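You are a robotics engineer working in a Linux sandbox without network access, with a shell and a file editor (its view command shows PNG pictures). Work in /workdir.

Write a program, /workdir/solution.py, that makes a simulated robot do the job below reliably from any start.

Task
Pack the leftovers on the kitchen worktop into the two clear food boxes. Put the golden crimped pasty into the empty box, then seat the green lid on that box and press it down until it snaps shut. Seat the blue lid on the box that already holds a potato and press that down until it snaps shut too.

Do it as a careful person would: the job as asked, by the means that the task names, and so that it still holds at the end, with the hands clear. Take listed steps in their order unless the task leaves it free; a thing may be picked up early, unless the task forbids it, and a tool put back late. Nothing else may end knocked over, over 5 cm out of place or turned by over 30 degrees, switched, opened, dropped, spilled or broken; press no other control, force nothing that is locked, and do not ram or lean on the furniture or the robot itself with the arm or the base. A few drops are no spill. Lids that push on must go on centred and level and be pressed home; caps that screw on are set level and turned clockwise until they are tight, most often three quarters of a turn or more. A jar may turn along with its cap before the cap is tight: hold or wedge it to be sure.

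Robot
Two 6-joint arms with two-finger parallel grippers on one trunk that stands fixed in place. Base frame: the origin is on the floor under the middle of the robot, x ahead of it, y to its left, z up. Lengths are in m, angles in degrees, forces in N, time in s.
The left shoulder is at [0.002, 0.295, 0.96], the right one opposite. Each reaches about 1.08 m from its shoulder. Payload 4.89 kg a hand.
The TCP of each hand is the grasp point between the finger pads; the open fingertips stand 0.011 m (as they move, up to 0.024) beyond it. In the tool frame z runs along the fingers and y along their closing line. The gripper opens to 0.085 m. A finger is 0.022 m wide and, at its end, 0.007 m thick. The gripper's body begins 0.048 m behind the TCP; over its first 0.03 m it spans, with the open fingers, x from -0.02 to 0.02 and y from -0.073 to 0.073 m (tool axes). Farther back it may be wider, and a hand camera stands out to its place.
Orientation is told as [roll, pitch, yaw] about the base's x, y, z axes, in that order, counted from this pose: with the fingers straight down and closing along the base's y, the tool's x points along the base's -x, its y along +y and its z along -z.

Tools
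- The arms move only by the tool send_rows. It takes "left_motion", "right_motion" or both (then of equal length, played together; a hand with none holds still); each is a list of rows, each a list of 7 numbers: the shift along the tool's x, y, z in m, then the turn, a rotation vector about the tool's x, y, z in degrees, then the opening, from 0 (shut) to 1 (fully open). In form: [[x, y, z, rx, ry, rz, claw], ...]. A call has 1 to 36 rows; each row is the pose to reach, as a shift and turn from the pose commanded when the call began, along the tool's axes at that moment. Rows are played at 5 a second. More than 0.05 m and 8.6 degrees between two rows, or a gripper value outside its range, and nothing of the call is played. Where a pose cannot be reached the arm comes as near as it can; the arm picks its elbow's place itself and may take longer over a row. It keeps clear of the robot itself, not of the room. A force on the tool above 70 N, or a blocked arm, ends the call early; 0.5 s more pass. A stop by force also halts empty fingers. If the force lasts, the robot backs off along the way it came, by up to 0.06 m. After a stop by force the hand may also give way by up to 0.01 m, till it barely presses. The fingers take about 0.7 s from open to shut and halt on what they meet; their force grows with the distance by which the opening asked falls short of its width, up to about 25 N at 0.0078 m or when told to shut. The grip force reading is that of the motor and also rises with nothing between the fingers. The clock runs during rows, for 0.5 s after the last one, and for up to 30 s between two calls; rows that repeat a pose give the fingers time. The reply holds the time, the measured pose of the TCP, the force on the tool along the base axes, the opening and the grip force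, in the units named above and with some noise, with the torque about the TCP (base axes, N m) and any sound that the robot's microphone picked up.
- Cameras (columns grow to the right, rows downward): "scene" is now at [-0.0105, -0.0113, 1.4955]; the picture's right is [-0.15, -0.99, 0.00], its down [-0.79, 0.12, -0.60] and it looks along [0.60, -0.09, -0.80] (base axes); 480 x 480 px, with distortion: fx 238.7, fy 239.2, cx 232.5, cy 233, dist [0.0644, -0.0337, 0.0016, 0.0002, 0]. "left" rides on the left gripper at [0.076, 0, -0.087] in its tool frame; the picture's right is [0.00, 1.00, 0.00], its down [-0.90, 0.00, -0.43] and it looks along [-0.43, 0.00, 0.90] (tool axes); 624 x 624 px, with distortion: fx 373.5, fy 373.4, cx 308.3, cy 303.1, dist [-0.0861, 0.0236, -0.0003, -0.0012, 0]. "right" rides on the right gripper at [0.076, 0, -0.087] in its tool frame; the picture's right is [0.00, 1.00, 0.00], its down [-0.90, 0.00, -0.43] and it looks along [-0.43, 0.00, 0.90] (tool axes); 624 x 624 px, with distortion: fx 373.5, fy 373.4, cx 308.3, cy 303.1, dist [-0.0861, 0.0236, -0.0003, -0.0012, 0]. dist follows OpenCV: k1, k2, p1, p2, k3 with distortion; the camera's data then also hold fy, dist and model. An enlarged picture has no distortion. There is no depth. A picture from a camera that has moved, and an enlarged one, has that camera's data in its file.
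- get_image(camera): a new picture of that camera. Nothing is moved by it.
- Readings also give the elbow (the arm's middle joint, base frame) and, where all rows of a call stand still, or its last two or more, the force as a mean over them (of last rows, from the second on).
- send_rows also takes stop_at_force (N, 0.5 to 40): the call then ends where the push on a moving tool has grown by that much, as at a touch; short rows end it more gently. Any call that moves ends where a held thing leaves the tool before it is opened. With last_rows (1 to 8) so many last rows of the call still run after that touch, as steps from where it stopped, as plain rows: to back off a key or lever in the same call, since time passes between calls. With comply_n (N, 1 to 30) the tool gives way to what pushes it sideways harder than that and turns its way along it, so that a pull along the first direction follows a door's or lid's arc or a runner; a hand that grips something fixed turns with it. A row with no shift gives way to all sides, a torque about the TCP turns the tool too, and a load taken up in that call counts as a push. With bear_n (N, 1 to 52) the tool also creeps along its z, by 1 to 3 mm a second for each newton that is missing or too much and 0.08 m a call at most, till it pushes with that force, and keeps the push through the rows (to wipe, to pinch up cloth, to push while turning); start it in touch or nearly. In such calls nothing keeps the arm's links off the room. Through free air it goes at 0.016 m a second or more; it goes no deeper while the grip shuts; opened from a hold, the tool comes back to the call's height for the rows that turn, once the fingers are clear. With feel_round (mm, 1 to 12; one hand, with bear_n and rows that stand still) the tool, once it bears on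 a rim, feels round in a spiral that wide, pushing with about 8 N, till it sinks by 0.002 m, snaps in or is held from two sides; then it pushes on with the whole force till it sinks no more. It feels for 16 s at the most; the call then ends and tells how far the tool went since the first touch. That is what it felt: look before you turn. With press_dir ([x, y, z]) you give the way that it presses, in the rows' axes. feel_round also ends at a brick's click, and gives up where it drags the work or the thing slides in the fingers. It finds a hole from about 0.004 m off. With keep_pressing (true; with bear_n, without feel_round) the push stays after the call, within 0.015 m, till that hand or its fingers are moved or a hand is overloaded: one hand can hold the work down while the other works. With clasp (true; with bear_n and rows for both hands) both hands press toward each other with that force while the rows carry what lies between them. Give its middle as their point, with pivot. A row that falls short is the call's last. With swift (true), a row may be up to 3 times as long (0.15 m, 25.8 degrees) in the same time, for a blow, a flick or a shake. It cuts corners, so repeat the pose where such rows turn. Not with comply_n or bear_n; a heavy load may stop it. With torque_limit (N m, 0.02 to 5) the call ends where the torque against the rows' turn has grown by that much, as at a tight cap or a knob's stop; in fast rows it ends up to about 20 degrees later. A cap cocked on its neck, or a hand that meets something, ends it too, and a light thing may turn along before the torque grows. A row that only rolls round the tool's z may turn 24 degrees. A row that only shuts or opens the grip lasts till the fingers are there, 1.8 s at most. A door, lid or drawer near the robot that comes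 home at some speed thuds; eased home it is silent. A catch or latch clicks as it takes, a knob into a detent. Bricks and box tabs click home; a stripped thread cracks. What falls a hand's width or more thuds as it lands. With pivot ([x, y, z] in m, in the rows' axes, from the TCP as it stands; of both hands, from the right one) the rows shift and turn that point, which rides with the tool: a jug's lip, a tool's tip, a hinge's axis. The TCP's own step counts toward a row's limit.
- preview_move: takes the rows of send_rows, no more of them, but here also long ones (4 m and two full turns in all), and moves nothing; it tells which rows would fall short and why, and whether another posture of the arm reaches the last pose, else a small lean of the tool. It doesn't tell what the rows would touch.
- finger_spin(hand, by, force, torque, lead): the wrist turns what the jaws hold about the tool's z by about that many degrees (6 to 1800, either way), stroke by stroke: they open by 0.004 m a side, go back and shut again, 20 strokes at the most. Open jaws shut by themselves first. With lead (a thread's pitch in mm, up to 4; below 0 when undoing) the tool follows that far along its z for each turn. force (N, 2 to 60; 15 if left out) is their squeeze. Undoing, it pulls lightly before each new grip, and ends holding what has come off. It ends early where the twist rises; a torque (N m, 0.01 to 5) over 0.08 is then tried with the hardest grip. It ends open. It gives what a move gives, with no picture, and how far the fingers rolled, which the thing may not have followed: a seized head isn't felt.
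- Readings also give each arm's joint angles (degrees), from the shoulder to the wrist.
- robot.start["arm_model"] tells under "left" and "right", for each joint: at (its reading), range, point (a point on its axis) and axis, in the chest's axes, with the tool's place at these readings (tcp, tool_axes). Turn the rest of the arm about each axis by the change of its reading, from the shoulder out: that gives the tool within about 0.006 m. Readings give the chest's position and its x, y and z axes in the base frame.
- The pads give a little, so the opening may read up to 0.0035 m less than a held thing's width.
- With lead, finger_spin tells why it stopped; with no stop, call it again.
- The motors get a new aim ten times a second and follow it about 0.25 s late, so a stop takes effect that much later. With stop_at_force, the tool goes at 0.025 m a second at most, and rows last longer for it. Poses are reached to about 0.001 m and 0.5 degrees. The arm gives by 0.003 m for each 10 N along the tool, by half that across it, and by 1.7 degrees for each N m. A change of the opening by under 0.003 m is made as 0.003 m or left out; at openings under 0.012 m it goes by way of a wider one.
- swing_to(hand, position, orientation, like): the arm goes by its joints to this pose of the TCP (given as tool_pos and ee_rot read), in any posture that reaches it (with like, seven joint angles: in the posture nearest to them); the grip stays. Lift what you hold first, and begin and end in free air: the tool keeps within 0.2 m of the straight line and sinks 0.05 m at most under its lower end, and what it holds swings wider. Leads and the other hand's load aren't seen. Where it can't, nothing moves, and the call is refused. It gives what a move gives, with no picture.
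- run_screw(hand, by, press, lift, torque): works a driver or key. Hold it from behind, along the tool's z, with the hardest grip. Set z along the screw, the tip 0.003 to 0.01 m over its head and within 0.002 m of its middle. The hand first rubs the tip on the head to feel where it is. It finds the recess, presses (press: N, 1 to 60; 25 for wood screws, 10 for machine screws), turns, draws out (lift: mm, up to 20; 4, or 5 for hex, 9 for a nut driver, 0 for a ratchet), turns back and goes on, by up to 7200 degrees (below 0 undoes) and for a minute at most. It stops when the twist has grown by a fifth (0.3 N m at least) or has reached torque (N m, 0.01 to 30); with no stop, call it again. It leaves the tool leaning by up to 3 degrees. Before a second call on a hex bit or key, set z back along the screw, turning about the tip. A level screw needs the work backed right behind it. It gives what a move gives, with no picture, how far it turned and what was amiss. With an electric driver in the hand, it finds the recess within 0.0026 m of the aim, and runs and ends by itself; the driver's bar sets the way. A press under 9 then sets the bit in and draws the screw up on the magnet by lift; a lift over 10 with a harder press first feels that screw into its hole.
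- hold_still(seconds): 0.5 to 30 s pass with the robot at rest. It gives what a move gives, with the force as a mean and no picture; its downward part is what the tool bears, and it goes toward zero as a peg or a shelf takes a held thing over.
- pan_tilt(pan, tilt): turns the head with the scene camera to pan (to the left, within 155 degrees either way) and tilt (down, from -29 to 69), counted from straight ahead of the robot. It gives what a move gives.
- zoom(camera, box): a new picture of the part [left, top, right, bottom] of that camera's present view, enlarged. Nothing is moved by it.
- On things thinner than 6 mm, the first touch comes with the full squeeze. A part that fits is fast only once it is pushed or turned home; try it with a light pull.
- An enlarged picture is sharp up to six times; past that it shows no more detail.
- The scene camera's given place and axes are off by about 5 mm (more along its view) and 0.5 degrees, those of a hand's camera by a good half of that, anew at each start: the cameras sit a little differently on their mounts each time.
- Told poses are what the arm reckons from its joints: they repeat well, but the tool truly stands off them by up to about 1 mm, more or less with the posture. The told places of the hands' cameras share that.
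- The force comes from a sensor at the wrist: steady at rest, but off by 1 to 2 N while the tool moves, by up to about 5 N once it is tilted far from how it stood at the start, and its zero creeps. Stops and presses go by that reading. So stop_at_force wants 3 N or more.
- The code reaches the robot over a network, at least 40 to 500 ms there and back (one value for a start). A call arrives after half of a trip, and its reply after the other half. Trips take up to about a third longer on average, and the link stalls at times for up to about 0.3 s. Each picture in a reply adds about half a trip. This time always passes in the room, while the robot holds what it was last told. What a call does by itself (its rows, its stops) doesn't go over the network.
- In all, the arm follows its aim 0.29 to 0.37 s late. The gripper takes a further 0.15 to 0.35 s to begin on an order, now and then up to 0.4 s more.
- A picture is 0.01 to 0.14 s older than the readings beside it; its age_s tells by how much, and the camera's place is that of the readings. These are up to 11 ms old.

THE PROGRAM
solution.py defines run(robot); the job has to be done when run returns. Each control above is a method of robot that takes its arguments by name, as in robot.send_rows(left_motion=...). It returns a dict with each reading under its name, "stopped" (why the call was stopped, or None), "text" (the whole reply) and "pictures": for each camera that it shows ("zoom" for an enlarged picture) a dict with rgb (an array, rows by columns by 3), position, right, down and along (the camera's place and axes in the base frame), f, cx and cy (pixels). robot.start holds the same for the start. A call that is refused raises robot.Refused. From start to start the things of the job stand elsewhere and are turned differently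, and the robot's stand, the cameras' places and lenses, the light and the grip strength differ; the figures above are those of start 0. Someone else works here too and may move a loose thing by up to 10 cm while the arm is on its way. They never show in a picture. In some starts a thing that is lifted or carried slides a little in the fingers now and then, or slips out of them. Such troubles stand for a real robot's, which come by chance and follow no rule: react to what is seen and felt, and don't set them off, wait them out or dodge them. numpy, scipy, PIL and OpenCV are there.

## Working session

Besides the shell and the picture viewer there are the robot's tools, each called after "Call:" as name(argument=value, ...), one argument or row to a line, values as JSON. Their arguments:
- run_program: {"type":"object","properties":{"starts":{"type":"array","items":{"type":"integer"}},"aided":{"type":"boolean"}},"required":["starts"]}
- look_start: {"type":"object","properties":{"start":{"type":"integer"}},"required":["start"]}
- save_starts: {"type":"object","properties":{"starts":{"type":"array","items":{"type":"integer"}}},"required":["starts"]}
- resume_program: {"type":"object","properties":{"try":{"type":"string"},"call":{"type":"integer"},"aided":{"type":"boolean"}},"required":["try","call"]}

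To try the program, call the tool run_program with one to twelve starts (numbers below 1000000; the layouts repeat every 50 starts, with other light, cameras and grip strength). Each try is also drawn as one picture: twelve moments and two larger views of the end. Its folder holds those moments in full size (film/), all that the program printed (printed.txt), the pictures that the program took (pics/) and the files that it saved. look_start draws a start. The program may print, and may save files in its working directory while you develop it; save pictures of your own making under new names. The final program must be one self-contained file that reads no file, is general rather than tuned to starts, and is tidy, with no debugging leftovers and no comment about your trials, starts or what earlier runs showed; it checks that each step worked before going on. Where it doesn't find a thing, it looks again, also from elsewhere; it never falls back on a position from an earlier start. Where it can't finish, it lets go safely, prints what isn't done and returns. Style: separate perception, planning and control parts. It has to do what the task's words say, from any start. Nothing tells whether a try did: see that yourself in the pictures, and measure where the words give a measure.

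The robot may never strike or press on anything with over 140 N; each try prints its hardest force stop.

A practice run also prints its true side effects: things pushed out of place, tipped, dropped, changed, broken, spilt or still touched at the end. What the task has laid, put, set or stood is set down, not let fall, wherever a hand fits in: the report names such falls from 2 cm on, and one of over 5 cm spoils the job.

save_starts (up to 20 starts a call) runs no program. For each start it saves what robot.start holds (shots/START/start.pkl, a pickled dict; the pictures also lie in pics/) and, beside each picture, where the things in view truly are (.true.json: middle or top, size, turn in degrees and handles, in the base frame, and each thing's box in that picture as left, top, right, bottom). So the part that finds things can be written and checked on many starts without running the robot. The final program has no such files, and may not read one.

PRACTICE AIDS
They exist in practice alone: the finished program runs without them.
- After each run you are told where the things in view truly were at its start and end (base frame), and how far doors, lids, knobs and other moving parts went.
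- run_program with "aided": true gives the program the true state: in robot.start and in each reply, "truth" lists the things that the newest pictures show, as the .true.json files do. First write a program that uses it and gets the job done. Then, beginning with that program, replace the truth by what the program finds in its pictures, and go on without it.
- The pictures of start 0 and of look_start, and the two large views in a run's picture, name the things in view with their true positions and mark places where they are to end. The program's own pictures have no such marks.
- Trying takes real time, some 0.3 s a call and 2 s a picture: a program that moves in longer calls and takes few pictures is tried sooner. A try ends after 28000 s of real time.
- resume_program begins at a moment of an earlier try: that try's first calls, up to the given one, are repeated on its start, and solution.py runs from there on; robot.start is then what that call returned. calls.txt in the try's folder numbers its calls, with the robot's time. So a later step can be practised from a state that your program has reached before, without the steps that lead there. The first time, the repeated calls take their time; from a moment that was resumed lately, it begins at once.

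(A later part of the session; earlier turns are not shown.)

```bash
cd /workdir && cat src/c_plan.py
```

```text
# ======================================================================================
# Planning
# ======================================================================================

HOVER = 0.025        # the last of every approach goes straight down
RIM_OPENING = 0.03   # with which the fingers straddle a lid's rim
FORK_OPENING = 0.04  # with which they push the pasty along


class ArmModel:
    """Closed-form posture of one arm, elbow up, with lengths from the robot's own model."""

    REACH_MARGIN = 0.006
    TWIST_MARGIN = 8.0

    def __init__(self, model, chest):
        points = np.array(model["point"])
        self.shoulder = points[0] + chest
        self.inward = -np.sign(self.shoulder[1])
        across, wrist_axis, hand_axis = np.array(model["axis"])[[1, 5, 6]]
        links = np.diff(points[2:5], axis=0)
        self.upper, self.fore = np.linalg.norm(np.cross(links, across), axis=1)
        self.offset = abs((points[6] - points[0]) @ across)
        self.wrist = abs((points[6] - points[4]) @ wrist_axis)
        self.hand = abs((model["tcp"] - points[5]) @ hand_axis)
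        self.twist_limit = model["range"][6][1] - self.TWIST_MARGIN

    def posture(self, pose):
        """Heading of the arm's plane, stretch from shoulder to wrist, twist of the hand."""
        axis = pose[:3, 2]
        centre = pose[:3, 3] - self.hand * axis - self.shoulder
        sidestep = np.arcsin(min(1.0, self.offset / np.hypot(*centre[:2])))
        heading = np.arctan2(centre[1], centre[0]) - self.inward * sidestep
        normal = np.array([-np.sin(heading), np.cos(heading), 0.0])
        link = np.cross(axis, normal)
        link /= np.linalg.norm(link)
        stretch = np.linalg.norm(centre - self.wrist * link - self.inward * self.offset * normal)
        twist = np.arctan2(-pose[:3, 1] @ link, -pose[:3, 0] @ link)
        return np.degrees(heading), stretch, np.degrees(twist)

    def shortfall(self, pose):
        return self.posture(pose)[1] - (self.upper + self.fore - self.REACH_MARGIN)

    def strain(self, pose):
        """Cost of a pose: infinite out of reach, high where the forearm swings outward."""
        heading, stretch, twist = self.posture(pose)
        spare = self.upper + self.fore - self.REACH_MARGIN - stretch
        if spare < 0 or abs(twist) > self.twist_limit:
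            return np.inf
        outward = max(0.0, -self.inward * heading - 7.0)
        return 2.0 * outward + 200.0 * max(0.0, 0.02 - spare) + abs(twist) / 90.0 + stretch

    def drawn_in(self, pose):
        """The pose, shifted level toward the shoulder as far as it takes to reach it."""
        inward = self.shoulder[:2] - pose[:2, 3]
        step = shift(*(0.004 * inward / np.linalg.norm(inward)))
        for _ in range(150):
            if self.shortfall(pose) < -0.002:
                break
            pose = step @ pose
        return pose

    def rest_pose(self):
        """High up: out of the head's view of the worktop and above the other arm's wrist."""
        return shift(0.37, -self.inward * 0.21, 1.44) @ FINGERS_DOWN

    def above(self, spot):
        """An easy pose at the travel height over a spot, or as near to it as the arm gets."""
        pose = self.drawn_in(shift(spot[0], spot[1], TRAVEL_HEIGHT + 0.1) @ FINGERS_DOWN)
        return at_height(pose, TRAVEL_HEIGHT) @ turn(z=-self.posture(pose)[0])

    def path(self, start, end, step):
        """Poses on the straight line from start to end that stay within the wrist's range."""
        leans, yaws = [], []
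        for pose in (start, end):
            upright = pose @ FINGERS_DOWN
            heading = self.posture(pose)[0]
            yaws.append(heading + (yaw_of(upright) - heading + 180.0) % 360.0 - 180.0)
            leans.append(rotation_vector(upright @ turn(z=-yaws[-1])))
        way = end[:3, 3] - start[:3, 3]
        angle = abs(yaws[1] - yaws[0]) + np.linalg.norm(leans[1] - leans[0])
        count = max(1, int(np.ceil(max(np.linalg.norm(way) / step, angle / min(8.0, 1000 * step)))))
        return [shift(*(start[:3, 3] + part * way))
                @ turn(*(leans[0] + part * (leans[1] - leans[0])))
                @ turn(z=yaws[0] + part * (yaws[1] - yaws[0])) @ FINGERS_DOWN
                for part in np.arange(1, count + 1) / count]


def viewpoint(model, target):
    """A tool pose from which the hand's camera sees the whole target, lying crosswise."""
    options = []
    for flip, lean in product((90.0, -90.0), (0.0, 10.0, 20.0, 30.0, 40.0)):
        outward = target[:2, 3] - model.shoulder[:2]
        outward /= np.linalg.norm(outward)
        facing = turn(z=yaw_of(target) + flip)
        if lean > 10.0:
            facing = turn(z=np.degrees(np.arctan2(outward[1], outward[0])))
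        pose = turn(lean * outward[1], -lean * outward[0]) @ facing @ FINGERS_DOWN
        pose = at_height(pose, TRAVEL_HEIGHT)
        camera, sight = apply(pose, HAND_CAMERA), pose[:3, :3] @ [-0.18, 0.0, 1.0]
        seen = camera + sight * (target[2, 3] - camera[2]) / sight[2]
        pose = shift(*(target[:2, 3] - seen[:2])) @ pose
        reached = model.drawn_in(pose)
        options.append((model.strain(reached) + 0.3 * lean + 300.0 * apart(pose, reached), reached))
    return min(options, key=lambda option: option[0])[1]


def calibration_viewpoints(model, spot):
    """Tool poses, turned against each other, that look down on the same patch."""
    return [model.above(spot) @ turn(z=yaw) @ shift(x=back, z=drop)
            for yaw, back, drop in ((80.0, -0.02, 0.0), (0.0, 0.02, 0.03), (0.0, -0.04, 0.0),
                                    (-80.0, -0.02, 0.0))]


def pinch(gap, flip, pitch):
    """A tool pose that pinches along y over the origin, its lowest corner at height zero."""
    pose = turn(y=pitch) @ turn(z=flip) @ FINGERS_DOWN
    low_side = -np.sign(pose[2, 0]) * min(1.0, abs(pitch) / 40.0)
    middle = apply(pose, [low_side * FINGER_HALF_WIDTH, 0.0, fingertip_reach(gap)])
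    lowest = apply(pose, finger_solids(gap)[0])[:, 2].min()
    return shift(-middle[0], -middle[1], -lowest) @ pose


def lean_of(tool):
    return tilt_of(tool @ FINGERS_DOWN)


def holds_on(thing):
    """The ways to hold a thing, as tool poses in its frame; leaning ones reach farther."""
    if thing is PASTY:
        return [pinch(PASTY_WIDTH, flip, pitch)
                for flip, pitch in product((0, 180), range(-24, 25, 6))]
    rim = LID_HALF[1] - LID_RIM_WIDTH / 2
    return [shift(0.0, side * rim, -LID_RECESS) @ pinch(LID_RIM_WIDTH, flip, pitch)
            for side, flip, pitch in product((1, -1), (0, 180), range(-54, 55, 6))]


def access_cost(model, tool, gap, boxes=()):
    """Cost of coming down on a pose: infinite if it is out of reach or a box is in the way."""
    corners = apply(tool, np.concatenate(finger_solids(gap)))
    low = corners[corners[:, 2] < WORKTOP + BOX_HEIGHT + 0.002]
    if any((outside_box(low, box) < 0.002).any() for box in boxes):
        return np.inf
    if apply(tool, HAND_CAMERA)[2] < WORKTOP + BOX_HEIGHT + 0.025:
        return np.inf
    return max(model.strain(tool), model.strain(shift(z=HOVER) @ tool)) + 0.25 * lean_of(tool)


def hooked(seat, hold, aside, roll, depth):
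    """The tool's pose with a lid tipped about its held side, that deep over the box's rim."""
    side = np.sign(hold[1, 3])
    hinge = shift(0.0, side * BOX_HALF[1], -LID_SKIRT)
    lift = BOX_HEIGHT + LID_SKIRT - LID_SEAT - depth
    return seat @ shift(0.0, side * aside, lift) @ hinge @ turn(x=-side * roll) @ relative(hinge, hold)


def best_seat(model, thing, hold, box):
    """The cost and the pose of the easier of the two ways round to let a thing go at a box."""
    options = []
    for half_turn in (0, 180):
        seat = box @ shift(z=BOX_HEIGHT if thing is PASTY else LID_SEAT) @ turn(z=half_turn)
        tools = [seat @ hold] if thing is PASTY else [hooked(seat, hold, 0.008, 9.0, 0.003),
                                                      hooked(seat, hold, -0.005, 0.0, 0.003)]
        options.append((max(access_cost(model, tool, 0.0) for tool in tools), seat))
    return min(options, key=lambda option: option[0])


@dataclass
class Transfer:
    cost: float
    side: str
    hold: np.ndarray


def plan_transfer(models, thing, box, places):
    """The arm and the hold with which a thing goes best to its box."""
    on_worktop = places[thing][2, 3] < WORKTOP + BOX_HEIGHT
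    boxes = [places[other] for other in BOXES if on_worktop]
    gap = FULL_OPENING if thing is PASTY else RIM_OPENING
    options = []
    for (side, model), hold in product(models.items(), holds_on(thing)):
        cost = access_cost(model, places[thing] @ hold, gap, boxes)
        if np.isfinite(cost):
            cost += best_seat(model, thing, hold, places[box])[0]
        options.append(Transfer(cost, side, hold))
    return min(options, key=lambda option: option.cost)


@dataclass
class Stroke:
    cost: float
    side: str
    start: np.ndarray
    end: np.ndarray


def plan_stroke(models, places):
    """How to push a pasty that lies too far away, or too near a box, to where it can be gripped."""
    pasty, boxes = places[PASTY], [places[box] for box in BOXES]
    others = [pose for thing, pose in places.items() if thing is not PASTY]
    corners = apply(pasty, PASTY.solid)

    def room(way):
        return min(outside_box(corners + way, other).min() for other in others)

    options = [Stroke(np.inf, "", pasty, pasty)]
    for heading, distance in product(range(0, 360, 15), (0.03, 0.06, 0.09)):
        frame = shift(*pasty[:2, 3], WORKTOP + 0.004) @ turn(z=heading)
        way = distance * frame[:3, 0]
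        if room(way) < 0.01 or min(room(way / 4), room(way / 2)) < min(0.005, room(0.0) - 0.001):
            continue
        then = plan_transfer(models, PASTY, PASTY_BOX, {**places, PASTY: shift(*way) @ pasty})
        if np.isinf(then.cost):
            continue
        ahead, _, up = apply(np.linalg.inv(frame), corners).T
        for (side, model), flip, pitch in product(models.items(), (0, 180), range(-20, 46, 5)):
            behind = np.max(up * np.tan(np.radians(pitch)) - ahead) + FINGER_HALF_WIDTH + 0.006
            start = frame @ shift(x=-behind) @ pinch(FORK_OPENING, flip, pitch)
            cost = max(access_cost(model, shift(*part * way) @ start, FORK_OPENING, boxes)
                       for part in (0.0, 0.5, 1.0))
            end = shift(*(distance + 0.012) * frame[:3, 0]) @ start
            options.append(Stroke(cost + then.cost + 30.0 * distance, side, start, end))
    return min(options, key=lambda option: option.cost)


def plan_press(model, lid, tool):
    """A tool pose with the shut fingers on the middle of a lid, turned little from the tool's."""
    options = [lid @ shift(z=-LID_RECESS) @ turn(z=yaw) @ pinch(0.0, 0, pitch)
               for yaw, pitch in product(range(0, 360, 15), range(-30, 31, 5))]
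    return min(options, key=lambda pose: access_cost(model, pose, 0.0)
               + np.linalg.norm(rotation_vector(relative(tool, pose))) / 60.0)


def peek_pose(model, thing, seat, hold):
    """A tool pose from which the camera sees the box past the load; a lid has to keep aside."""
    if thing is PASTY:
        return shift(z=HOVER) @ seat @ hold
    aside = shift(y=-0.065 * np.sign(hold[1, 3]))
    return model.drawn_in(at_height(seat @ aside @ hold, TRAVEL_HEIGHT))
```

```bash
cd /workdir && cat src/d_arm.py
```

```text
# ======================================================================================
# Control
# ======================================================================================

class Setback(Exception):
    """A step did not turn out as planned and has to be begun anew."""


class Arm:
    """Moves one hand; every call starts from the pose that was last measured."""

    TOUCH_FORCE = 3.0

    def __init__(self, robot, side):
        self.robot, self.side = robot, side
        self.reply = robot.start
        self.model = ArmModel(robot.start["arm_model"][side], robot.start["chest position"])
        self.opening = FULL_OPENING

    def reading(self, name):
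        return np.asarray(self.reply[f"{self.side}_{name}"])

    @property
    def pose(self):
        pose = shift(*self.reading("tool_pos"))
        pose[:3, :3] = Rotation.from_euler("xyz", self.reading("ee_rot"), degrees=True).as_matrix()
        return pose @ FINGERS_DOWN

    @property
    def gap(self):
        return float(self.reading("finger_gap"))

    @property
    def holding(self):
        return self.reading("grasp_force") > 1.5 and self.gap > LID_RIM_WIDTH / 2

    @property
    def raised(self):
        return self.pose[2, 3] > TRAVEL_HEIGHT + 0.05

    def height_over(self, pose):
        return self.pose[2, 3] - pose[2, 3]

    def _send(self, steps, openings, **options):
        rows = [[*map(float, step[:3, 3]), *map(float, rotation_vector(step)),
                 float(np.clip(opening / FULL_OPENING, 0.0, 1.0))]
                for step, opening in zip(steps, openings)]
        self.reply = self.robot.send_rows(**{f"{self.side}_motion": rows}, **options)
        return self.reply["stopped"]

    def follow(self, poses, **options):
        """Play the poses; returns why the robot stopped early, or None."""
        origin = self.pose
        for first in range(0, len(poses), 36):
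            part = poses[first:first + 36]
            stopped = self._send([relative(origin, pose) for pose in part],
                                 [self.opening] * len(part), **options)
            if stopped:
                return stopped
            if "out of reach" in self.reply["text"]:
                return "a pose was out of reach"
            origin = part[-1]
        return None

    def move(self, *waypoints, step=0.04):
        """Go by the waypoints and come to rest at the last."""
        poses = [self.pose]
        for waypoint in waypoints:
            poses += self.model.path(poses[-1], waypoint, step)
        stopped = self.follow(poses[1:] + poses[-1:])
        if stopped:
            raise Setback(stopped)

    def settle(self, goal):
        """Go a short way and correct what the joints' friction leaves undone."""
        for _ in range(3):
            self.move(goal, step=0.01)
            if np.linalg.norm(goal[:3, 3] - self.pose[:3, 3]) < 0.0004:
                break

    def rise(self):
        self.move(shift(z=HOVER) @ self.pose, step=0.005)

    def travel(self, goal, step=0.04, height=TRAVEL_HEIGHT):
        """Go up to the height, across, and down to the goal."""
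        start, end = (self.model.drawn_in(at_height(pose, height)) for pose in (self.pose, goal))
        across = map(self.model.drawn_in, self.model.path(start, end, 0.95 * step))
        self.move(start, *across, goal, step=step)

    def feel(self, goal, step=0.0015):
        """Creep toward the goal; True if something stopped the hand, twice at one place."""
        touched_at = None
        for _ in range(8):
            poses = self.model.path(self.pose, goal, step)
            stopped = self.follow(poses, stop_at_force=self.TOUCH_FORCE)
            if not stopped:
                return False
            if "as much as was asked" not in stopped:
                raise Setback(stopped)
            if touched_at is not None and abs(self.height_over(touched_at)) < 0.0006:
                return True
            touched_at, step = self.pose, min(step, 0.001)
        return True

    def grip(self, *openings):
        """Drive the fingers through the openings while the arm holds still."""
        openings = openings + openings[-1:] * 2
        self.opening = openings[-1]
        self._send([np.eye(4)] * len(openings), openings)

    def press(self, limit):
        """Press down harder and harder, up to the limit; True as soon as something snaps."""
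        rest = self.reading("wrist_force")[2]
        for _ in range(15):
            step = relative(self.pose, shift(z=-0.001) @ self.pose)
            stopped = self._send([step, step @ step, step @ step @ step], [self.opening] * 3)
            if "snap" in (self.reply.get("heard") or ""):
                return True
            if stopped or self.reading("wrist_force")[2] - rest > limit:
                break
        return False
```

```bash
cd /workdir && cat src/e_job.py
```

```text
class Eyes:
    """Takes the pictures, and keeps what is known of the hand cameras' mounts."""

    HEAD_TILES = [(left, 0.31, 0.35) for left in (0.02, 0.325, 0.63)]
    HAND_TILES = [(left, top, 0.52) for left, top in product((0.0, 0.48), repeat=2)]

    def __init__(self, robot):
        self.robot = robot
        self.mounts = {}

    def view(self, camera):
        picture = self.robot.get_image(camera=camera)["pictures"][camera]
        return View.of(picture, self.mounts.get(camera, np.eye(4)))

    def calibrate(self, arm, spot):
        views = []
        for pose in calibration_viewpoints(arm.model, spot):
            arm.travel(pose)
            views.append(self.view(arm.side))
        self.mounts[arm.side] = mount_correction(views)

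    def panorama(self, camera, pan):
        """All the worktop within reach, pieced together from enlarged pictures."""
        if camera == "scene":
            self.robot.pan_tilt(pan=pan, tilt=42)
        size = len(self.robot.start["pictures"][camera]["rgb"])
        views = []
        for left, top, side in self.HEAD_TILES if camera == "scene" else self.HAND_TILES:
            box = [int(size * edge) for edge in (left, top, left + side, top + side)]
            views.append(View.of(self.robot.zoom(camera=camera, box=box)["pictures"]["zoom"]))
        return Overhead(views, (0.72, 0.01 * pan, WORKTOP + 0.02), (0.52, 0.65), 0.0015)

    def close_up(self, arm, centre, hidden=()):
        view = self.view(arm.side)
        for body in (*apply(arm.pose, finger_solids(arm.gap)), *hidden):
            view.hide(body)
        return Overhead([view], centre, 0.18, 0.0005)


@dataclass
class Load:
    thing: Thing
    first_hold: np.ndarray  # the tool's pose in the thing's frame when it gripped
    hold: np.ndarray        # the same after any slide in the fingers


class Packer:
    """The steps of the job. One arm works at a time while the other rests."""

    ATTEMPTS = 8
    PRESS_LIMIT = 52.0
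    PASTY_GRIP = 4.0  # enough to carry it, too little to dent it

    def __init__(self, robot):
        self.troubles = (Setback, robot.Refused)
        self.arms = {side: Arm(robot, side) for side in ("left", "right")}
        self.models = {side: arm.model for side, arm in self.arms.items()}
        self.arm = self.arms["right"]
        self.eyes = Eyes(robot)
        self.places = {}
        self.homes = {}
        self.hub = None  # the middle of the things: by way of it the hands miss taller clutter
        self.load = None

    # ---- taking turns

    def park(self, arm):
        rest = arm.model.rest_pose()
        if not arm.raised and self.hub is not None:
            arm.travel(arm.model.above(self.hub))
            arm.travel(rest)
        elif abs(arm.height_over(rest)) + apart(arm.pose, rest) > 0.01:
            arm.move(rest)

    def use(self, side):
        """Make this the working arm."""
        if self.arm.side != side:
            self.park(self.arm)
        self.arm = self.arms[side]
        if self.arm.raised:
            self.arm.travel(self.arm.model.above(self.hub))
        if side not in self.eyes.mounts:
            self.eyes.calibrate(self.arm, self.hub)

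    def choose_arm(self, thing, box):
        transfer = plan_transfer(self.models, thing, box, self.places)
        upright = self.places[thing] @ FINGERS_DOWN
        nearest = min(self.models, key=lambda side: self.models[side].shortfall(upright))
        self.use(transfer.side if np.isfinite(transfer.cost) else nearest)

    # ---- looking

    def survey(self, *things):
        """Find things from afar, from further places as long as one of them is doubtful."""
        for arm in self.arms.values():
            self.park(arm)
        best = {thing: Sighting(np.eye(4), 0.0, 0.0) for thing in things}
        for camera, pan in (("scene", 0), ("left", 0), ("right", 0), ("scene", 30), ("scene", -30)):
            doubtful = [thing for thing in things if best[thing].support < 0.76]
            if not doubtful:
                break
            overhead = self.eyes.panorama(camera, pan)
            for thing in doubtful:
                sighting = recognise(overhead, thing, thing.levels[0], self.places)
                if sighting.support > best[thing].support:
                    best[thing] = sighting
        for thing, sighting in best.items():
            if sighting.support < 0.5:
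                raise Setback(f"the {thing.name} is not to be seen")
        self.places.update({thing: sighting.pose for thing, sighting in best.items()})
        self.hub = np.mean([pose[:2, 3] for pose in self.places.values()], axis=0)

    def inspect(self, thing):
        """Measure a thing from close above, following it if it has been moved."""
        for _ in range(4):
            expected = self.places[thing]
            target = expected @ shift(z=thing.widest)
            self.use(self.arm.side)
            self.arm.travel(viewpoint(self.arm.model, target))
            if self.arm.opening < FULL_OPENING:
                self.arm.grip(FULL_OPENING)
            overhead = self.eyes.close_up(self.arm, target[:3, 3])
            sighting = max((recognise(overhead, thing, level, self.places) for level in thing.levels),
                           key=lambda sighting: sighting.support)
            if not sighting.convincing:
                self.survey(thing)
                continue
            self.places[thing] = sighting.pose
            if sighting.visible > 0.9 or apart(sighting.pose, expected) < 0.003:
                return overhead
        raise Setback(f"the {thing.name} could not be measured")

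    def check_load(self):
        """Measure how the load lies in the fingers, and return its pose."""
        arm, load = self.arm, self.load
        expected = arm.pose @ np.linalg.inv(load.first_hold)
        overhead = self.eyes.close_up(arm, apply(expected, (0.0, 0.0, load.thing.widest)))
        pinched = apply(load.first_hold, (0.0, 0.0, fingertip_reach(arm.gap) - 0.002))
        play = HELD_ACROSS if load.thing is PASTY else HELD_BY_THE_RIM
        sighting = fit_outline(overhead, load.thing, expected, play, pinched)
        if not arm.holding or not sighting.convincing:
            raise Setback(f"the {load.thing.name} has slipped")
        slide = relative(expected, sighting.pose)
        noticeable = abs(slide[0, 3]) > 0.002 or tilt_of(slide) > 2.0
        load.hold = relative(sighting.pose, arm.pose) if noticeable else load.first_hold
        return sighting.pose

    def pasty_is_packed(self):
        overhead = self.inspect(PASTY_BOX)
        return holds_food(overhead, self.places[PASTY_BOX])

    # ---- carrying

    def pick_up(self, thing, box):
        """Measure a thing and lift it in a hold that suits its box."""
        for _ in range(4):
            self.inspect(thing)
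            transfer = plan_transfer({self.arm.side: self.arm.model}, thing, box, self.places)
            if np.isfinite(transfer.cost):
                break
            transfer = plan_transfer(self.models, thing, box, self.places)
            if np.isfinite(transfer.cost):
                self.use(transfer.side)
            elif thing is PASTY:
                self.push_pasty()
        else:
            raise Setback(f"the {thing.name} cannot be gripped where it lies")
        place = self.places[thing]
        if place[2, 3] < WORKTOP + BOX_HEIGHT or thing not in self.homes:
            self.homes[thing] = place
        grasp = place @ transfer.hold
        if thing is PASTY:
            place, grasp = at_height(place, WORKTOP), at_height(place, WORKTOP) @ transfer.hold
            self.grip_pasty(grasp)
        else:
            self.grip_lid(grasp)
        hold = relative(self.places[thing], at_height(grasp, self.arm.pose[2, 3]))
        self.load = Load(thing, hold, hold)
        self.arm.rise()
        if apart(self.check_load(), place) > 0.012:
            raise Setback(f"the {thing.name} hangs off centre")

    def push_pasty(self):
        stroke = plan_stroke(self.models, self.places)
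        if np.isinf(stroke.cost):
            raise Setback("the pasty can neither be gripped nor pushed where it lies")
        self.use(stroke.side)
        arm = self.arm
        arm.opening = FORK_OPENING
        arm.travel(shift(z=HOVER) @ stroke.start)
        if arm.feel(stroke.start):
            raise Setback("there is no room behind the pasty")
        arm.feel(stroke.end, step=0.003)
        arm.move(arm.model.path(arm.pose, stroke.start, 0.006)[0])
        arm.rise()
        self.places[PASTY] = shift(*arm.pose[:2, 3] - stroke.start[:2, 3]) @ self.places[PASTY]

    def touch_down(self, grasp, opening, width, clearance):
        """Feel for the ground under a grasp, and stand so that the closing fingers clear it."""
        arm = self.arm
        contact = grasp @ shift(z=fingertip_reach(width) - fingertip_reach(opening))
        arm.opening = opening
        arm.travel(arm.model.drawn_in(shift(z=HOVER + 0.015) @ contact))
        if not arm.feel(shift(z=HOVER) @ contact):
            arm.feel(shift(z=-0.008) @ contact)
        error = arm.height_over(contact)
        if not -0.005 < error < 0.002:
            raise Setback("the fingers did not come down where they should")
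        arm.settle(shift(z=error + clearance) @ grasp)

    def grip_pasty(self, grasp):
        arm = self.arm
        self.touch_down(grasp, FULL_OPENING, PASTY_WIDTH, 0.0006)
        arm.grip(0.081, 0.0775, 0.074)
        for opening in PASTY_WIDTH - np.arange(0.002, 0.012, 0.001):
            arm.grip(opening + 0.004)  # the fingers make no step of less than 3 mm
            arm.grip(opening)
            if arm.reading("grasp_force") >= self.PASTY_GRIP:
                return
        raise Setback("the fingers missed the pasty")

    def grip_lid(self, grasp):
        self.touch_down(grasp, RIM_OPENING, LID_RIM_WIDTH, 0.0001)
        self.arm.grip(*np.linspace(RIM_OPENING, 0.0, 10)[1:])
        if abs(self.arm.gap - LID_RIM_WIDTH) > 0.002:
            raise Setback("the fingers missed the lid's rim")

    def bring_over(self, box):
        """Carry the load to its box, look at both once more, and return the seat."""
        arm, load = self.arm, self.load
        for _ in range(4):
            expected = self.places[box]
            cost, seat = best_seat(arm.model, load.thing, load.first_hold, expected)
            if np.isinf(cost):
                break
            peek = peek_pose(arm.model, load.thing, seat, load.first_hold)
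            arm.travel(peek, step=0.02, height=peek[2, 3])
            carried = apply(self.check_load(), load.thing.solid)
            overhead = self.eyes.close_up(arm, apply(expected, (0.0, 0.0, BOX_HEIGHT)), [carried])
            sighting = fit_outline(overhead, box, expected)
            if sighting.convincing and apart(sighting.pose, expected) < 0.002:
                return seat
            sighting = recognise(overhead, box, WORKTOP, self.places)
            if not sighting.convincing:
                break
            self.places[box] = sighting.pose
        raise Setback(f"the {box.name} is no longer where it was")

    def release(self):
        """Open just enough to let go, and draw the fingers up."""
        arm = self.arm
        if self.load:
            lying = arm.pose @ np.linalg.inv(self.load.hold)
            level = min(self.load.thing.levels, key=lambda level: abs(level - lying[2, 3]))
            self.places[self.load.thing] = shift(*lying[:2, 3], level) @ turn(z=yaw_of(lying))
        self.load = None
        if arm.gap < RIM_OPENING:
            arm.grip(*arm.gap + np.array([0.004, 0.008, 0.012]))
        else:
            arm.grip(*[arm.gap + 0.003] * 5)
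        if arm.pose[2, 3] < TRAVEL_HEIGHT - HOVER:
            arm.rise()

    def let_go_safely(self):
        """Set down what is still held where it was taken from, and free the fingers."""
        arm, load = self.arm, self.load
        if load and arm.holding:
            tool = self.homes[load.thing] @ load.first_hold
            arm.travel(shift(z=HOVER) @ tool, step=0.015)
            arm.feel(tool)
        self.release()

    # ---- the steps

    def find_things(self):
        self.survey(PASTY, PASTY_BOX, POTATO_BOX, GREEN_LID, BLUE_LID)

    def pack_pasty(self):
        """The fingers do not fit into the box beside the pasty, so they go down to its rim."""
        self.choose_arm(PASTY, PASTY_BOX)
        if self.pasty_is_packed():
            return
        self.pick_up(PASTY, PASTY_BOX)
        arm = self.arm
        seat = self.bring_over(PASTY_BOX)
        carried = arm.pose @ np.linalg.inv(self.load.hold)
        over = shift(*seat[:2, 3] - carried[:2, 3]) @ arm.pose
        tips = apply(over, finger_solids(arm.gap)[0])[:, 2].min()
        at_rim = shift(z=WORKTOP + BOX_HEIGHT - tips) @ over
        arm.move(over, shift(z=0.012) @ at_rim, step=0.005)
        arm.feel(shift(z=-0.002) @ at_rim)
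        if arm.height_over(at_rim) > 0.006:
            raise Setback("the pasty does not go into the box")
        self.release()
        if not self.pasty_is_packed():
            raise Setback("the pasty is not in the box")

    def seat_lid(self, lid, box):
        """Hook the held side over the rim, nudge the box square with it, and lower it level."""
        arm = self.arm
        seat = self.bring_over(box)
        arm.move(hooked(seat, self.load.hold, 0.008, 0.0, -0.022), step=0.015)
        self.check_load()
        pose = partial(hooked, seat, self.load.hold)
        arm.settle(pose(0.008, 9.0, -0.012))
        if arm.feel(pose(0.008, 9.0, 0.003)):
            raise Setback(f"the {lid.name} caught on the rim")
        arm.move(pose(-0.005, 9.0, 0.003), pose(-0.0042, 9.0, 0.003), pose(-0.0042, 8.0, 0.007),
                 pose(-0.0042, 3.0, 0.007), step=0.002)
        if tilt_of(self.check_load()) > 6.0:
            raise Setback(f"the {lid.name} jams")
        seated = seat @ shift(y=-0.0042 * np.sign(self.load.hold[1, 3])) @ self.load.hold
        arm.move(shift(z=0.002) @ seated, step=0.002)
        arm.feel(shift(z=-0.004) @ seated)
        if abs(arm.height_over(seated)) > 0.002 or tilt_of(self.check_load()) > 3.0:
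            raise Setback(f"the {lid.name} does not lie level")
        self.release()

    def press_lid(self, lid):
        self.inspect(lid)
        arm = self.arm
        press = plan_press(arm.model, self.places[lid], arm.pose)
        arm.grip(0.0)
        arm.travel(shift(z=0.015) @ press)
        if not arm.feel(shift(z=-0.005) @ press) or arm.height_over(press) > 0.002:
            raise Setback(f"the {lid.name} is not seated")
        snapped = arm.press(self.PRESS_LIMIT)
        arm.move(shift(z=HOVER) @ press, step=0.005)
        if not snapped:
            raise Setback(f"the {lid.name} did not snap")

    def close_box(self, lid, box):
        self.choose_arm(lid, box)
        if outside_box(apply(self.places[lid], lid.solid), self.places[box]).min() > 0.005:
            self.inspect(box)
        self.pick_up(lid, box)
        self.seat_lid(lid, box)
        self.press_lid(lid)

    def withdraw(self):
        self.park(self.arm)

    def attempt(self, step):
        """Do a step, beginning it anew after each setback; True once it has worked."""
        upset = self.load is not None
        for _ in range(self.ATTEMPTS):
            try:
                if upset:
                    self.let_go_safely()
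                step()
                return True
            except self.troubles as trouble:
                print("Setback:", trouble)
                upset = True
        return False


def run(robot):
    packer = Packer(robot)
    steps = [("find the things", packer.find_things),
             ("put the pasty into the empty box", packer.pack_pasty),
             ("shut that box with the green lid", partial(packer.close_box, GREEN_LID, PASTY_BOX)),
             ("shut the other with the blue lid", partial(packer.close_box, BLUE_LID, POTATO_BOX))]
    while steps and packer.attempt(steps[0][1]):
        steps.pop(0)
    if not packer.attempt(packer.withdraw):
        steps.append(("take the hands clear", packer.withdraw))
    for name, _ in steps:
        print("Not done:", name)
```

```bash
cd /workdir; cat dev/build.sh dev/tr.sh dev/rec.py dev/trace.py dev/resume.py dev/load.py dev/util.py; ls dev runs | head -150
```

```text
#!/bin/sh
# usage: build.sh [dev files...]   (no arguments: the final program)
cd /workdir
cat src/*.py "$@" > solution.py
#!/bin/sh
# tr.sh run from to : compact trace
awk -F'[][]' -v a=$2 -v b=$3 '$2>=a && $2<=b' /workdir/runs/$1/trace.txt | grep -v -e settle -e 'grip 0.08' -e 'grip 0.07[14]0' | sed -e 's/box for the pasty/Ebox/; s/box with the potato/Pbox/; s/stopped in row//; s/; the commanded.*//; s/ F \[.*//; s/ \[[0-9.]*, [0-9.]*\]$//; s/0\.9300 //; s/ t0\.0\]/]/' | cut -c1-170
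# ---- dev harness: records pictures' meta data and truth
import json, time
class Recorder:
    def __init__(s, robot):
        s._r=robot; s.start=robot.start; s.Refused=robot.Refused; s.meta=[]; s.tag=''; s.last=robot.start; s.truth=robot.start.get('truth',[]); s.n=0
    def __getattr__(s, name):
        f=getattr(s._r,name)
        def call(**kw):
            r=f(**kw); s.n+=1
            if 'left_tool_pos' in r: s.last=r
            if r.get('truth') and r.get('pictures'): s.truth=r['truth']
            for k in r:
                if 'leant' in k or k=='heard' or 'out of reach' in k: print('  [%d]'%s.n,k,r[k])
            if r.get('stopped') and 'as much as' not in r['stopped']: print('  [%d] STOP'%s.n,r['stopped'][:90])
            for c in r.get('pictures',{}):
                cam=kw.get('camera',c)
                s.meta.append(dict(tag=s.tag,call=s.n,cam=cam,kind=c,truth=[t for t in r.get('truth',[]) if t['name'] in('pasty','lid','food box')],
                    reading={k:v for k,v in s.last.items() if k.startswith(cam+'_')}))
                json.dump(s.meta,open('meta.json','w'))
            return r
        return call
def true_pose(t):
    z={'pasty':t['centre'][2]-0.0175,'food box':0.93,'lid':t['centre'][2]+0.0085}[t['name']]
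    return shift(t['centre'][0],t['centre'][1],z)@turn(z=t['yaw'])


# ---- dev tracing
def _p(pose): return '[%.4f %.4f %.4f y%.1f t%.1f]'%(*pose[:3,3],yaw_of(pose),tilt_of(pose))
def _rel(a,b):
    r=relative(a,b); return '(%.1f %.1f %.1f mm; %.1f %.1f %.1f deg)'%(*(r[:3,3]*1e3),*rotation_vector(r))
def _wrap(cls,name,after):
    f=getattr(cls,name)
    def g(self,*a,**k):
        r=f(self,*a,**k); after(self,r,*a); return r
    setattr(cls,name,g)
def _say(*a):
    with open('trace.txt','a') as f: print('[%d]'%R.n,*a,file=f)
def _st(a): return 'z %.4f gap %.4f g %.1f F %s'%(a.pose[2,3],a.gap,a.reading('grasp_force'),a.reading('wrist_force'))
def _dw(a,goal): return np.round((a.pose[:3,3]-goal[:3,3])*1e3,1)
_wrap(Arm,'feel',lambda s,r,goal,*a:_say('feel',r,_dw(s,goal),_st(s)))
_wrap(Arm,'grip',lambda s,r,*a:_say('grip %.4f'%a[-1],_st(s)))
_wrap(Arm,'settle',lambda s,r,goal:_say('settle',_dw(s,goal),_st(s)))
_wrap(Arm,'press',lambda s,r,*a:_say('press',r,_st(s)))
def _truth(thing,pose):
    n={'clear':'food box','golden':'pasty'}.get(thing.colour,'lid')
    ts=[t for t in R.truth if t['name']==n]
    if not ts: return ''
    t=min(ts,key=lambda t:np.linalg.norm(np.array(t['centre'][:2])-pose[:2,3]))
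    return 'TRUE %s y%s t%s %s'%(t['centre'],t.get('yaw'),t.get('tilt'),t.get('foot_top_z'))
_rec=recognise
def recognise(o,thing,*a):
    s=_rec(o,thing,*a); _say('see',thing.name,'%.2f/%.2f'%(s.support,s.visible),_p(s.pose),_truth(thing,s.pose)); return s
_fit=fit_outline
import sys
def fit_outline(*a,**k):
    s=_fit(*a,**k); who=sys._getframe(1).f_code.co_name
    if not who.startswith('<') and who not in('search','recognise'):
        thing=[x for x in a if isinstance(x,Thing)][0]; pose=[x for x in a if isinstance(x,np.ndarray) and x.shape==(4,4)][0]
        _say(who,thing.name,'%.2f/%.2f'%(s.support,s.visible),_rel(pose,s.pose),_p(s.pose),_truth(thing,s.pose))
    return s
_run=run
_print=print
def print(*a,**k):
    _print(*a,**k)
    if 'file' not in k: _say('PRINT',*a)
for _n in('pack_pasty','push_pasty','pick_up','seat_lid','press_lid','let_go_safely'):
    _wrap(Packer,_n,lambda s,r,*a,_n=_n:_say('DONE',_n,s.arm.side,'lean %.0f'%lean_of(s.arm.pose)))
def run(robot):
    global R
    R=Recorder(robot)
    try: _run(R)
    except Setback as e: print('SETBACK',e)
    for t in R.truth:
        if t['name'] in('pasty','lid','food box'): _say('END',t['name'],t['centre'],t.get('yaw'),t.get('tilt'),t.get('foot_top_z'))
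# ---- dev: fill in what a resumed start lacks
import pickle
def resumed(robot, start):
    s=pickle.load(open('/workdir/shots/%d/start.pkl'%(start%50),'rb'))
    for k in s:
        if k not in robot.start or (k=='pictures' and not robot.start[k]): robot.start[k]=s[k]
    return robot
import sys,json,glob,os,pickle
import numpy as np, cv2
sys.path.insert(0,'/workdir/dev')
from util import load_pic
from montage import montage
np.set_printoptions(precision=2,suppress=True,linewidth=160)
for f in sorted(glob.glob('/workdir/src/[a-c]*.py')): exec(compile(open(f).read(),f,'exec'))
def true_pose(t):
    z={'pasty':t['centre'][2]-0.0175,'food box':0.93,'lid':t['centre'][2]+0.0085}[t['name']]
    return shift(t['centre'][0],t['centre'][1],z)@turn(z=t['yaw'])
def run_pics(d):
    M=json.load(open(d+'/meta.json')); F=[f for f in sorted(glob.glob(d+'/pics/*.png')) if not os.path.basename(f).startswith('000')]
    assert len(M)==len(F),(d,len(M),len(F))
    for m,f in zip(M,F): m['file']=f
    return M
def err(p,t,period=180):
    r=relative(t,p); return '(%5.1f %5.1f %5.1f)'%(r[0,3]*1e3,r[1,3]*1e3,(yaw_of(r)+period/2)%period-period/2)
def draw(o,items,im=None):
    im=np.clip(o.rgb*170,0,255).astype(np.uint8).copy() if im is None else im
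    for kind,pose in items:
        px=o.project(apply(pose,silhouette(o,kind,pose,100)[0]))
        for u,v in px: cv2.circle(im,(int(round(u)),int(round(v))),1,(255,0,0),-1)
    return im
def tool_of(m):
    r=m['reading']; c=m['cam']; p=shift(*r[c+'_tool_pos']); p[:3,:3]=Rotation.from_euler('xyz',r[c+'_ee_rot'],degrees=True).as_matrix(); return p@FINGERS_DOWN, r[c+'_finger_gap']
def mounts(M):
    return {c:mount_correction([View.of(load_pic(m['file'])) for m in [m for m in M if m['kind']==c][:4]]) for c in('left','right') if any(m['kind']==c for m in M)}
def rel(a,b):
    r=relative(a,b); return '(%.1f %.1f %.1f mm; %.1f %.1f %.1f deg)'%(*(r[:3,3]*1e3),*rotation_vector(r))
def grid(ims,n,out='view/m.png'):
    ims=list(ims); ims+=[ims[0]*0]*(-len(ims)%n); cv2.imwrite(out,np.vstack([np.hstack(ims[i:i+n]) for i in range(0,len(ims),n)])[:,:,::-1])
import numpy as np, cv2, json, pickle, glob, os
def load_pic(path):
    p=json.load(open(path[:-4]+'.json'))
    p={k:(np.array(v) if isinstance(v,list) else v) for k,v in p.items()}
    p['rgb']=cv2.imread(path)[:,:,::-1].copy()
    return p
def truth(s):
    T={}
    for c in ['scene','left','right']:
        for t in json.load(open(f'/workdir/shots/{s}/pics/000_{c}.true.json'))['things']:
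            if 'size' in t: T[(t['name'],tuple(t['centre']))]=t
    return list(T.values())
def K(p): return np.array([[p['f'],0,p['cx']],[0,p.get('fy',p['f']),p['cy']],[0,0,1.]])
def Rc(p): return np.array([p['right'],p['down'],p['along']]).T
def rays(p,uv):
    n=cv2.undistortPoints(np.array(uv,float).reshape(-1,1,2),K(p),np.array(p.get('dist',np.zeros(5)),float)).reshape(-1,2)
    return np.c_[n,np.ones(len(n))]@Rc(p).T
def proj(p,X):
    X=(np.array(X,float).reshape(-1,3)-p['position'])@Rc(p)
    return cv2.projectPoints(X,np.zeros(3),np.zeros(3),K(p),np.array(p.get('dist',np.zeros(5)),float))[0].reshape(-1,2)
def onplane(p,uv,z):
    d=rays(p,uv); return p['position']+d*((z-p['position'][2])/d[:,2])[:,None]
def room(s):
    b=[t for t in truth(s) if t['name']=='food box'][1]
    a=np.radians(b['yaw']+90); return np.array(b['centre'][:2]),np.array([[np.cos(a),-np.sin(a)],[np.sin(a),np.cos(a)]])
def tri(ps,uvs):
    A=np.zeros((3,3)); b=np.zeros(3)
    for p,uv in zip(ps,uvs):
        d=rays(p,[uv])[0]; d/=np.linalg.norm(d); M=np.eye(3)-np.outer(d,d); A+=M; b+=M@p['position']
    return np.linalg.solve(A,b)
dev:
base.py
build.sh
calib.pkl
e1.py
e2.py
e3.py
e4.py
e5.py
e6.py
e7.py
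load.py
montage.py
rec.py
resume.py
t1.py
t10.py
t11.py
t12.py
t2.py
t3.py
t4.py
t5.py
t6.py
t7.py
t8.py
t9.py
tr.sh
trace.py
util.py

runs:
003_start0
004_start0
006_start0
007_start0
008_start0
009_start0
010_start0
011_start0
012_start0
013_start0
014_start0
015_start0
016_start0
017_start0
018_start13
018_start19
018_start21
018_start4
019_start111
019_start13
019_start15
019_start21
019_start26
019_start3
019_start30
019_start4
019_start58
019_start7
020_start0
021_start0
021_start4
021_start7
022_start25
022_start31
022_start4
023_start7
024_start7
025_start7
026_start7
027_start7
028_start13
028_start30
029_start0
029_start13
029_start19
029_start4
030_start7
031_start13
032_start31
033_start4
```

View /workdir/runs/029_start4/pics/144_right.png

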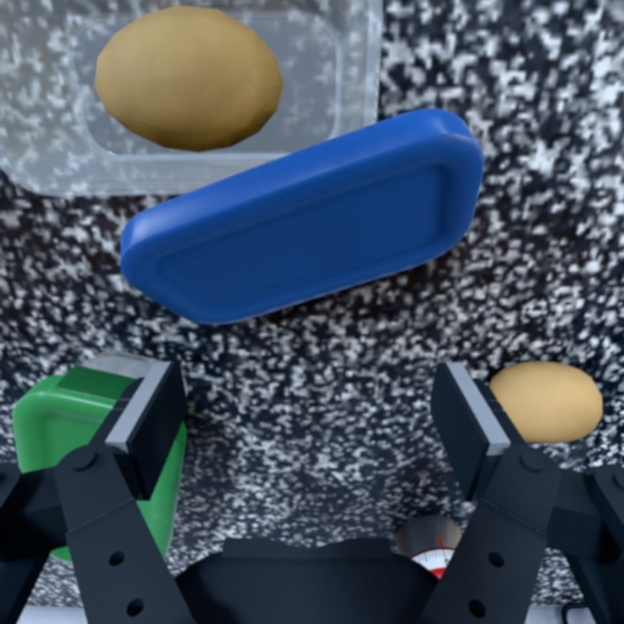

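View /workdir/start0/pics/000_scene.png

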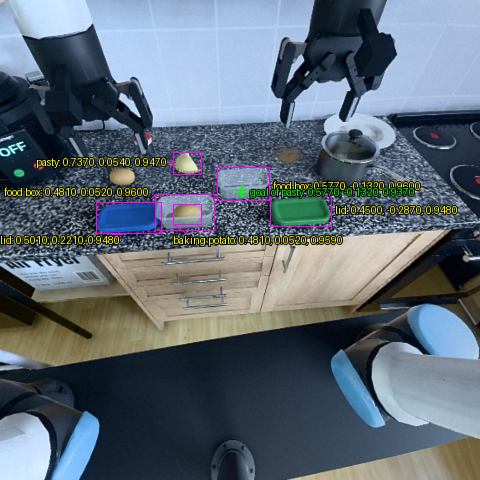

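```bash
cd /workdir && cat dev/t12.py; cat dev/t10.py; ls runs/029_start4 runs/029_start4/pics; cat shots/13/pics/000_scene.true.json | head -c 3000
```

```text
from load import *
M=run_pics('runs/020_start0'); C=mounts(M); ims=[]
for m in M:
    if m['call'] not in (29,40,63,65,71,79): continue
    tool,gap=tool_of(m); v=View.of(load_pic(m['file']),C[m['cam']])
    for b in apply(tool,finger_solids(gap)): v.hide(b)
    if m['call']<64:
        im=v.rgb.copy(); im[v.hidden>0,0]=150; ims.append(im)
    if m['call']>60:
        hold=[h for h in holds_on(GREEN_LID) if lean_of(h)<1 and np.linalg.inv(h)[1,3]>0][0]
        e=tool@np.linalg.inv(hold); o=Overhead([v],e[:3,3],.18,.0005)
        s=fit_outline(o,GREEN_LID,e,IN_THE_GRIP,apply(hold,[0,0,.023])); print(s.support,s.visible,rel(e,s.pose),tilt_of(s.pose),apply(s.pose,[0,0,-.0085])*1e3,[(t['centre'],t['tilt']) for t in m['truth'] if t['name']=='lid'])
grid(ims,3)
from load import *
from util import truth,room
for s in range(35):
    st=pickle.load(open(f'shots/{s}/start.pkl','rb')); T=truth(s)
    ms=[ArmModel(st['arm_model'][k],st['chest position']) for k in('left','right')]
    pa=[true_pose(t) for t in T if t['name']=='pasty']; bs=[true_pose(t) for t in T if t['name']=='food box']
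    if not pa or len(bs)<2: print(s,'missing'); continue
    pa=pa[0]; o,A=room(s)
    def need(roll):
        for p in range(0,61,5):
            for sg,fl,m,r in product((1,-1),(0,180),ms,roll):
                g=pa@pinch(.07,fl,sg*p,r)
                if np.isfinite(m.strain(g)) and np.isfinite(m.strain(shift(z=.04)@g)): return p
    pts=apply(pa,[[x,y,0] for x in(-.02,0,.02) for y in(-.073,.073)])
    def d_box(b):
        q=abs(apply(np.linalg.inv(b),pts)[:,:2])-[.055,.019]; return (np.linalg.norm(q.clip(0),axis=1)-.026).min()
    dt=np.linalg.norm(pts[:,:2]-(o+A@[.37,.17]),axis=1).min()-.03; dp=np.linalg.norm(pts[:,:2]-(o+A@[.19,.22]),axis=1).min()-.035
    dpan=np.linalg.norm(bs[0][:2,3]-(o+A@[.18,-.54]))-.09
    print(s,pa[:2,3],'pitch',need([0]),need([-8,0,8]),'clear box %.3f %.3f timer %.3f potato %.3f | box-pan %.2f'%(d_box(bs[0]),d_box(bs[1]),dt,dp,dpan))
runs/029_start4:
calls.txt
film
film.png
meta.json
pics
printed.txt
solution.py
trace.txt

runs/029_start4/pics:
000_left.json
000_left.png
000_right.json
000_right.png
000_scene.json
000_scene.png
005_zoom.json
005_zoom.png
006_zoom.json
006_zoom.png
007_zoom.json
007_zoom.png
011_right.json
011_right.png
014_right.json
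014_right.png
016_right.json
016_right.png
019_right.json
019_right.png
022_right.json
022_right.png
025_right.json
025_right.png
041_right.json
041_right.png
043_right.json
043_right.png
045_right.json
045_right.png
054_right.json
054_right.png
062_left.json
062_left.png
064_left.json
064_left.png
067_left.json
067_left.png
069_left.json
069_left.png
072_left.json
072_left.png
074_left.json
074_left.png
085_left.json
085_left.png
087_left.json
087_left.png
088_left.json
088_left.png
091_left.json
091_left.png
098_left.json
098_left.png
102_left.json
102_left.png
108_left.json
108_left.png
127_right.json
127_right.png
138_right.json
138_right.png
144_right.json
144_right.png
148_zoom.json
148_zoom.png
149_zoom.json
149_zoom.png
150_zoom.json
150_zoom.png
151_zoom.json
151_zoom.png
152_zoom.json
152_zoom.png
153_zoom.json
153_zoom.png
154_zoom.json
154_zoom.png
155_zoom.json
155_zoom.png
157_zoom.json
157_zoom.png
158_zoom.json
158_zoom.png
159_zoom.json
159_zoom.png
161_zoom.json
161_zoom.png
162_zoom.json
162_zoom.png
163_zoom.json
163_zoom.png
165_zoom.json
165_zoom.png
166_zoom.json
166_zoom.png
167_zoom.json
167_zoom.png
172_right.json
172_right.png
176_zoom.json
176_zoom.png
177_zoom.json
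177_zoom.png
178_zoom.json
178_zoom.png
179_zoom.json
179_zoom.png
180_zoom.json
180_zoom.png
181_zoom.json
181_zoom.png
182_zoom.json
182_zoom.png
184_zoom.json
184_zoom.png
185_zoom.json
185_zoom.png
186_zoom.json
186_zoom.png
187_zoom.json
187_zoom.png
189_zoom.json
189_zoom.png
190_zoom.json
190_zoom.png
191_zoom.json
191_zoom.png
193_zoom.json
193_zoom.png
194_zoom.json
194_zoom.png
195_zoom.json
195_zoom.png
200_right.json
200_right.png
204_zoom.json
204_zoom.png
205_zoom.json
205_zoom.png
206_zoom.json
206_zoom.png
207_zoom.json
207_zoom.png
208_zoom.json
208_zoom.png
209_zoom.json
209_zoom.png
210_zoom.json
210_zoom.png
211_zoom.json
211_zoom.png
212_zoom.json
212_zoom.png
213_zoom.json
213_zoom.png
215_zoom.json
215_zoom.png
217_zoom.json
217_zoom.png
218_zoom.json
218_zoom.png
219_zoom.json
219_zoom.png
221_zoom.json
221_zoom.png
222_zoom.json
222_zoom.png
223_zoom.json
223_zoom.png
227_right.json
227_right.png
232_zoom.json
232_zoom.png
233_zoom.json
233_zoom.png
234_zoom.json
234_zoom.png
235_zoom.json
235_zoom.png
236_zoom.json
236_zoom.png
237_zoom.json
237_zoom.png
238_zoom.json
238_zoom.png
239_zoom.json
239_zoom.png
240_zoom.json
240_zoom.png
241_zoom.json
241_zoom.png
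242_zoom.json
242_zoom.png
244_zoom.json
244_zoom.png
245_zoom.json
245_zoom.png
246_zoom.json
246_zoom.png
249_zoom.json
249_zoom.png
250_zoom.json
250_zoom.png
251_zoom.json
251_zoom.png
255_right.json
255_right.png
260_zoom.json
260_zoom.png
261_zoom.json
261_zoom.png
262_zoom.json
262_zoom.png
263_zoom.json
263_zoom.png
264_zoom.json
264_zoom.png
265_zoom.json
265_zoom.png
266_zoom.json
266_zoom.png
267_zoom.json
267_zoom.png
268_zoom.json
268_zoom.png
269_zoom.json
269_zoom.png
270_zoom.json
270_zoom.png
272_zoom.json
272_zoom.png
273_zoom.json
273_zoom.png
274_zoom.json
274_zoom.png
276_zoom.json
276_zoom.png
277_zoom.json
277_zoom.png
278_zoom.json
278_zoom.png
283_right.json
283_right.png
287_zoom.json
287_zoom.png
288_zoom.json
288_zoom.png
289_zoom.json
289_zoom.png
290_zoom.json
290_zoom.png
291_zoom.json
291_zoom.png
292_zoom.json
292_zoom.png
293_zoom.json
293_zoom.png
294_zoom.json
294_zoom.png
295_zoom.json
295_zoom.png
296_zoom.json
296_zoom.png
297_zoom.json
297_zoom.png
299_zoom.json
299_zoom.png
300_zoom.json
300_zoom.png
301_zoom.json
301_zoom.png
303_zoom.json
303_zoom.png
304_zoom.json
304_zoom.png
306_zoom.json
306_zoom.png
310_right.json
310_right.png
314_zoom.json
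314_zoom.png
315_zoom.json
315_zoom.png
316_zoom.json
316_zoom.png
317_zoom.json
317_zoom.png
318_zoom.json
318_zoom.png
319_zoom.json
319_zoom.png
321_zoom.json
321_zoom.png
322_zoom.json
322_zoom.png
323_zoom.json
323_zoom.png
324_zoom.json
324_zoom.png
325_zoom.json
325_zoom.png
327_zoom.json
327_zoom.png
328_zoom.json
328_zoom.png
329_zoom.json
329_zoom.png
331_zoom.json
331_zoom.png
332_zoom.json
332_zoom.png
333_zoom.json
333_zoom.png
{"time_s": 0.0, "things": [{"name": "pasty", "centre": [1.017, -0.273, 0.947], "size": [0.119, 0.071, 0.035], "yaw": -102.0, "tilt": 0, "foot_top_z": [0.93, 0.965], "box": [243, 224, 267, 235]}, {"name": "food box", "centre": [0.874, -0.082, 0.96], "size": [0.162, 0.09, 0.061], "yaw": -132.0, "tilt": 0, "foot_top_z": [0.93, 0.991], "box": [202, 230, 239, 257]}, {"name": "food box", "centre": [0.943, 0.098, 0.96], "size": [0.162, 0.09, 0.061], "yaw": -132.0, "tilt": 0, "foot_top_z": [0.93, 0.991], "box": [162, 226, 198, 252]}, {"name": "cooker front left knob", "centre": [0.263, -0.543, 0.857], "handles": [[0.263, -0.543, 0.857]], "moves": "turns", "axis": [-0.74, 0.67, 0.0], "pivot": [0.273, -0.552, 0.857], "now": 180.0, "shut_open": [180.0, 0.0]}, {"name": "cooker back left knob", "centre": [0.194, -0.62, 0.857], "handles": [[0.194, -0.62, 0.857]], "moves": "turns", "axis": [-0.74, 0.67, 0.0], "pivot": [0.204, -0.629, 0.857], "now": 180.0, "shut_open": [180.0, 0.0]}]}
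```

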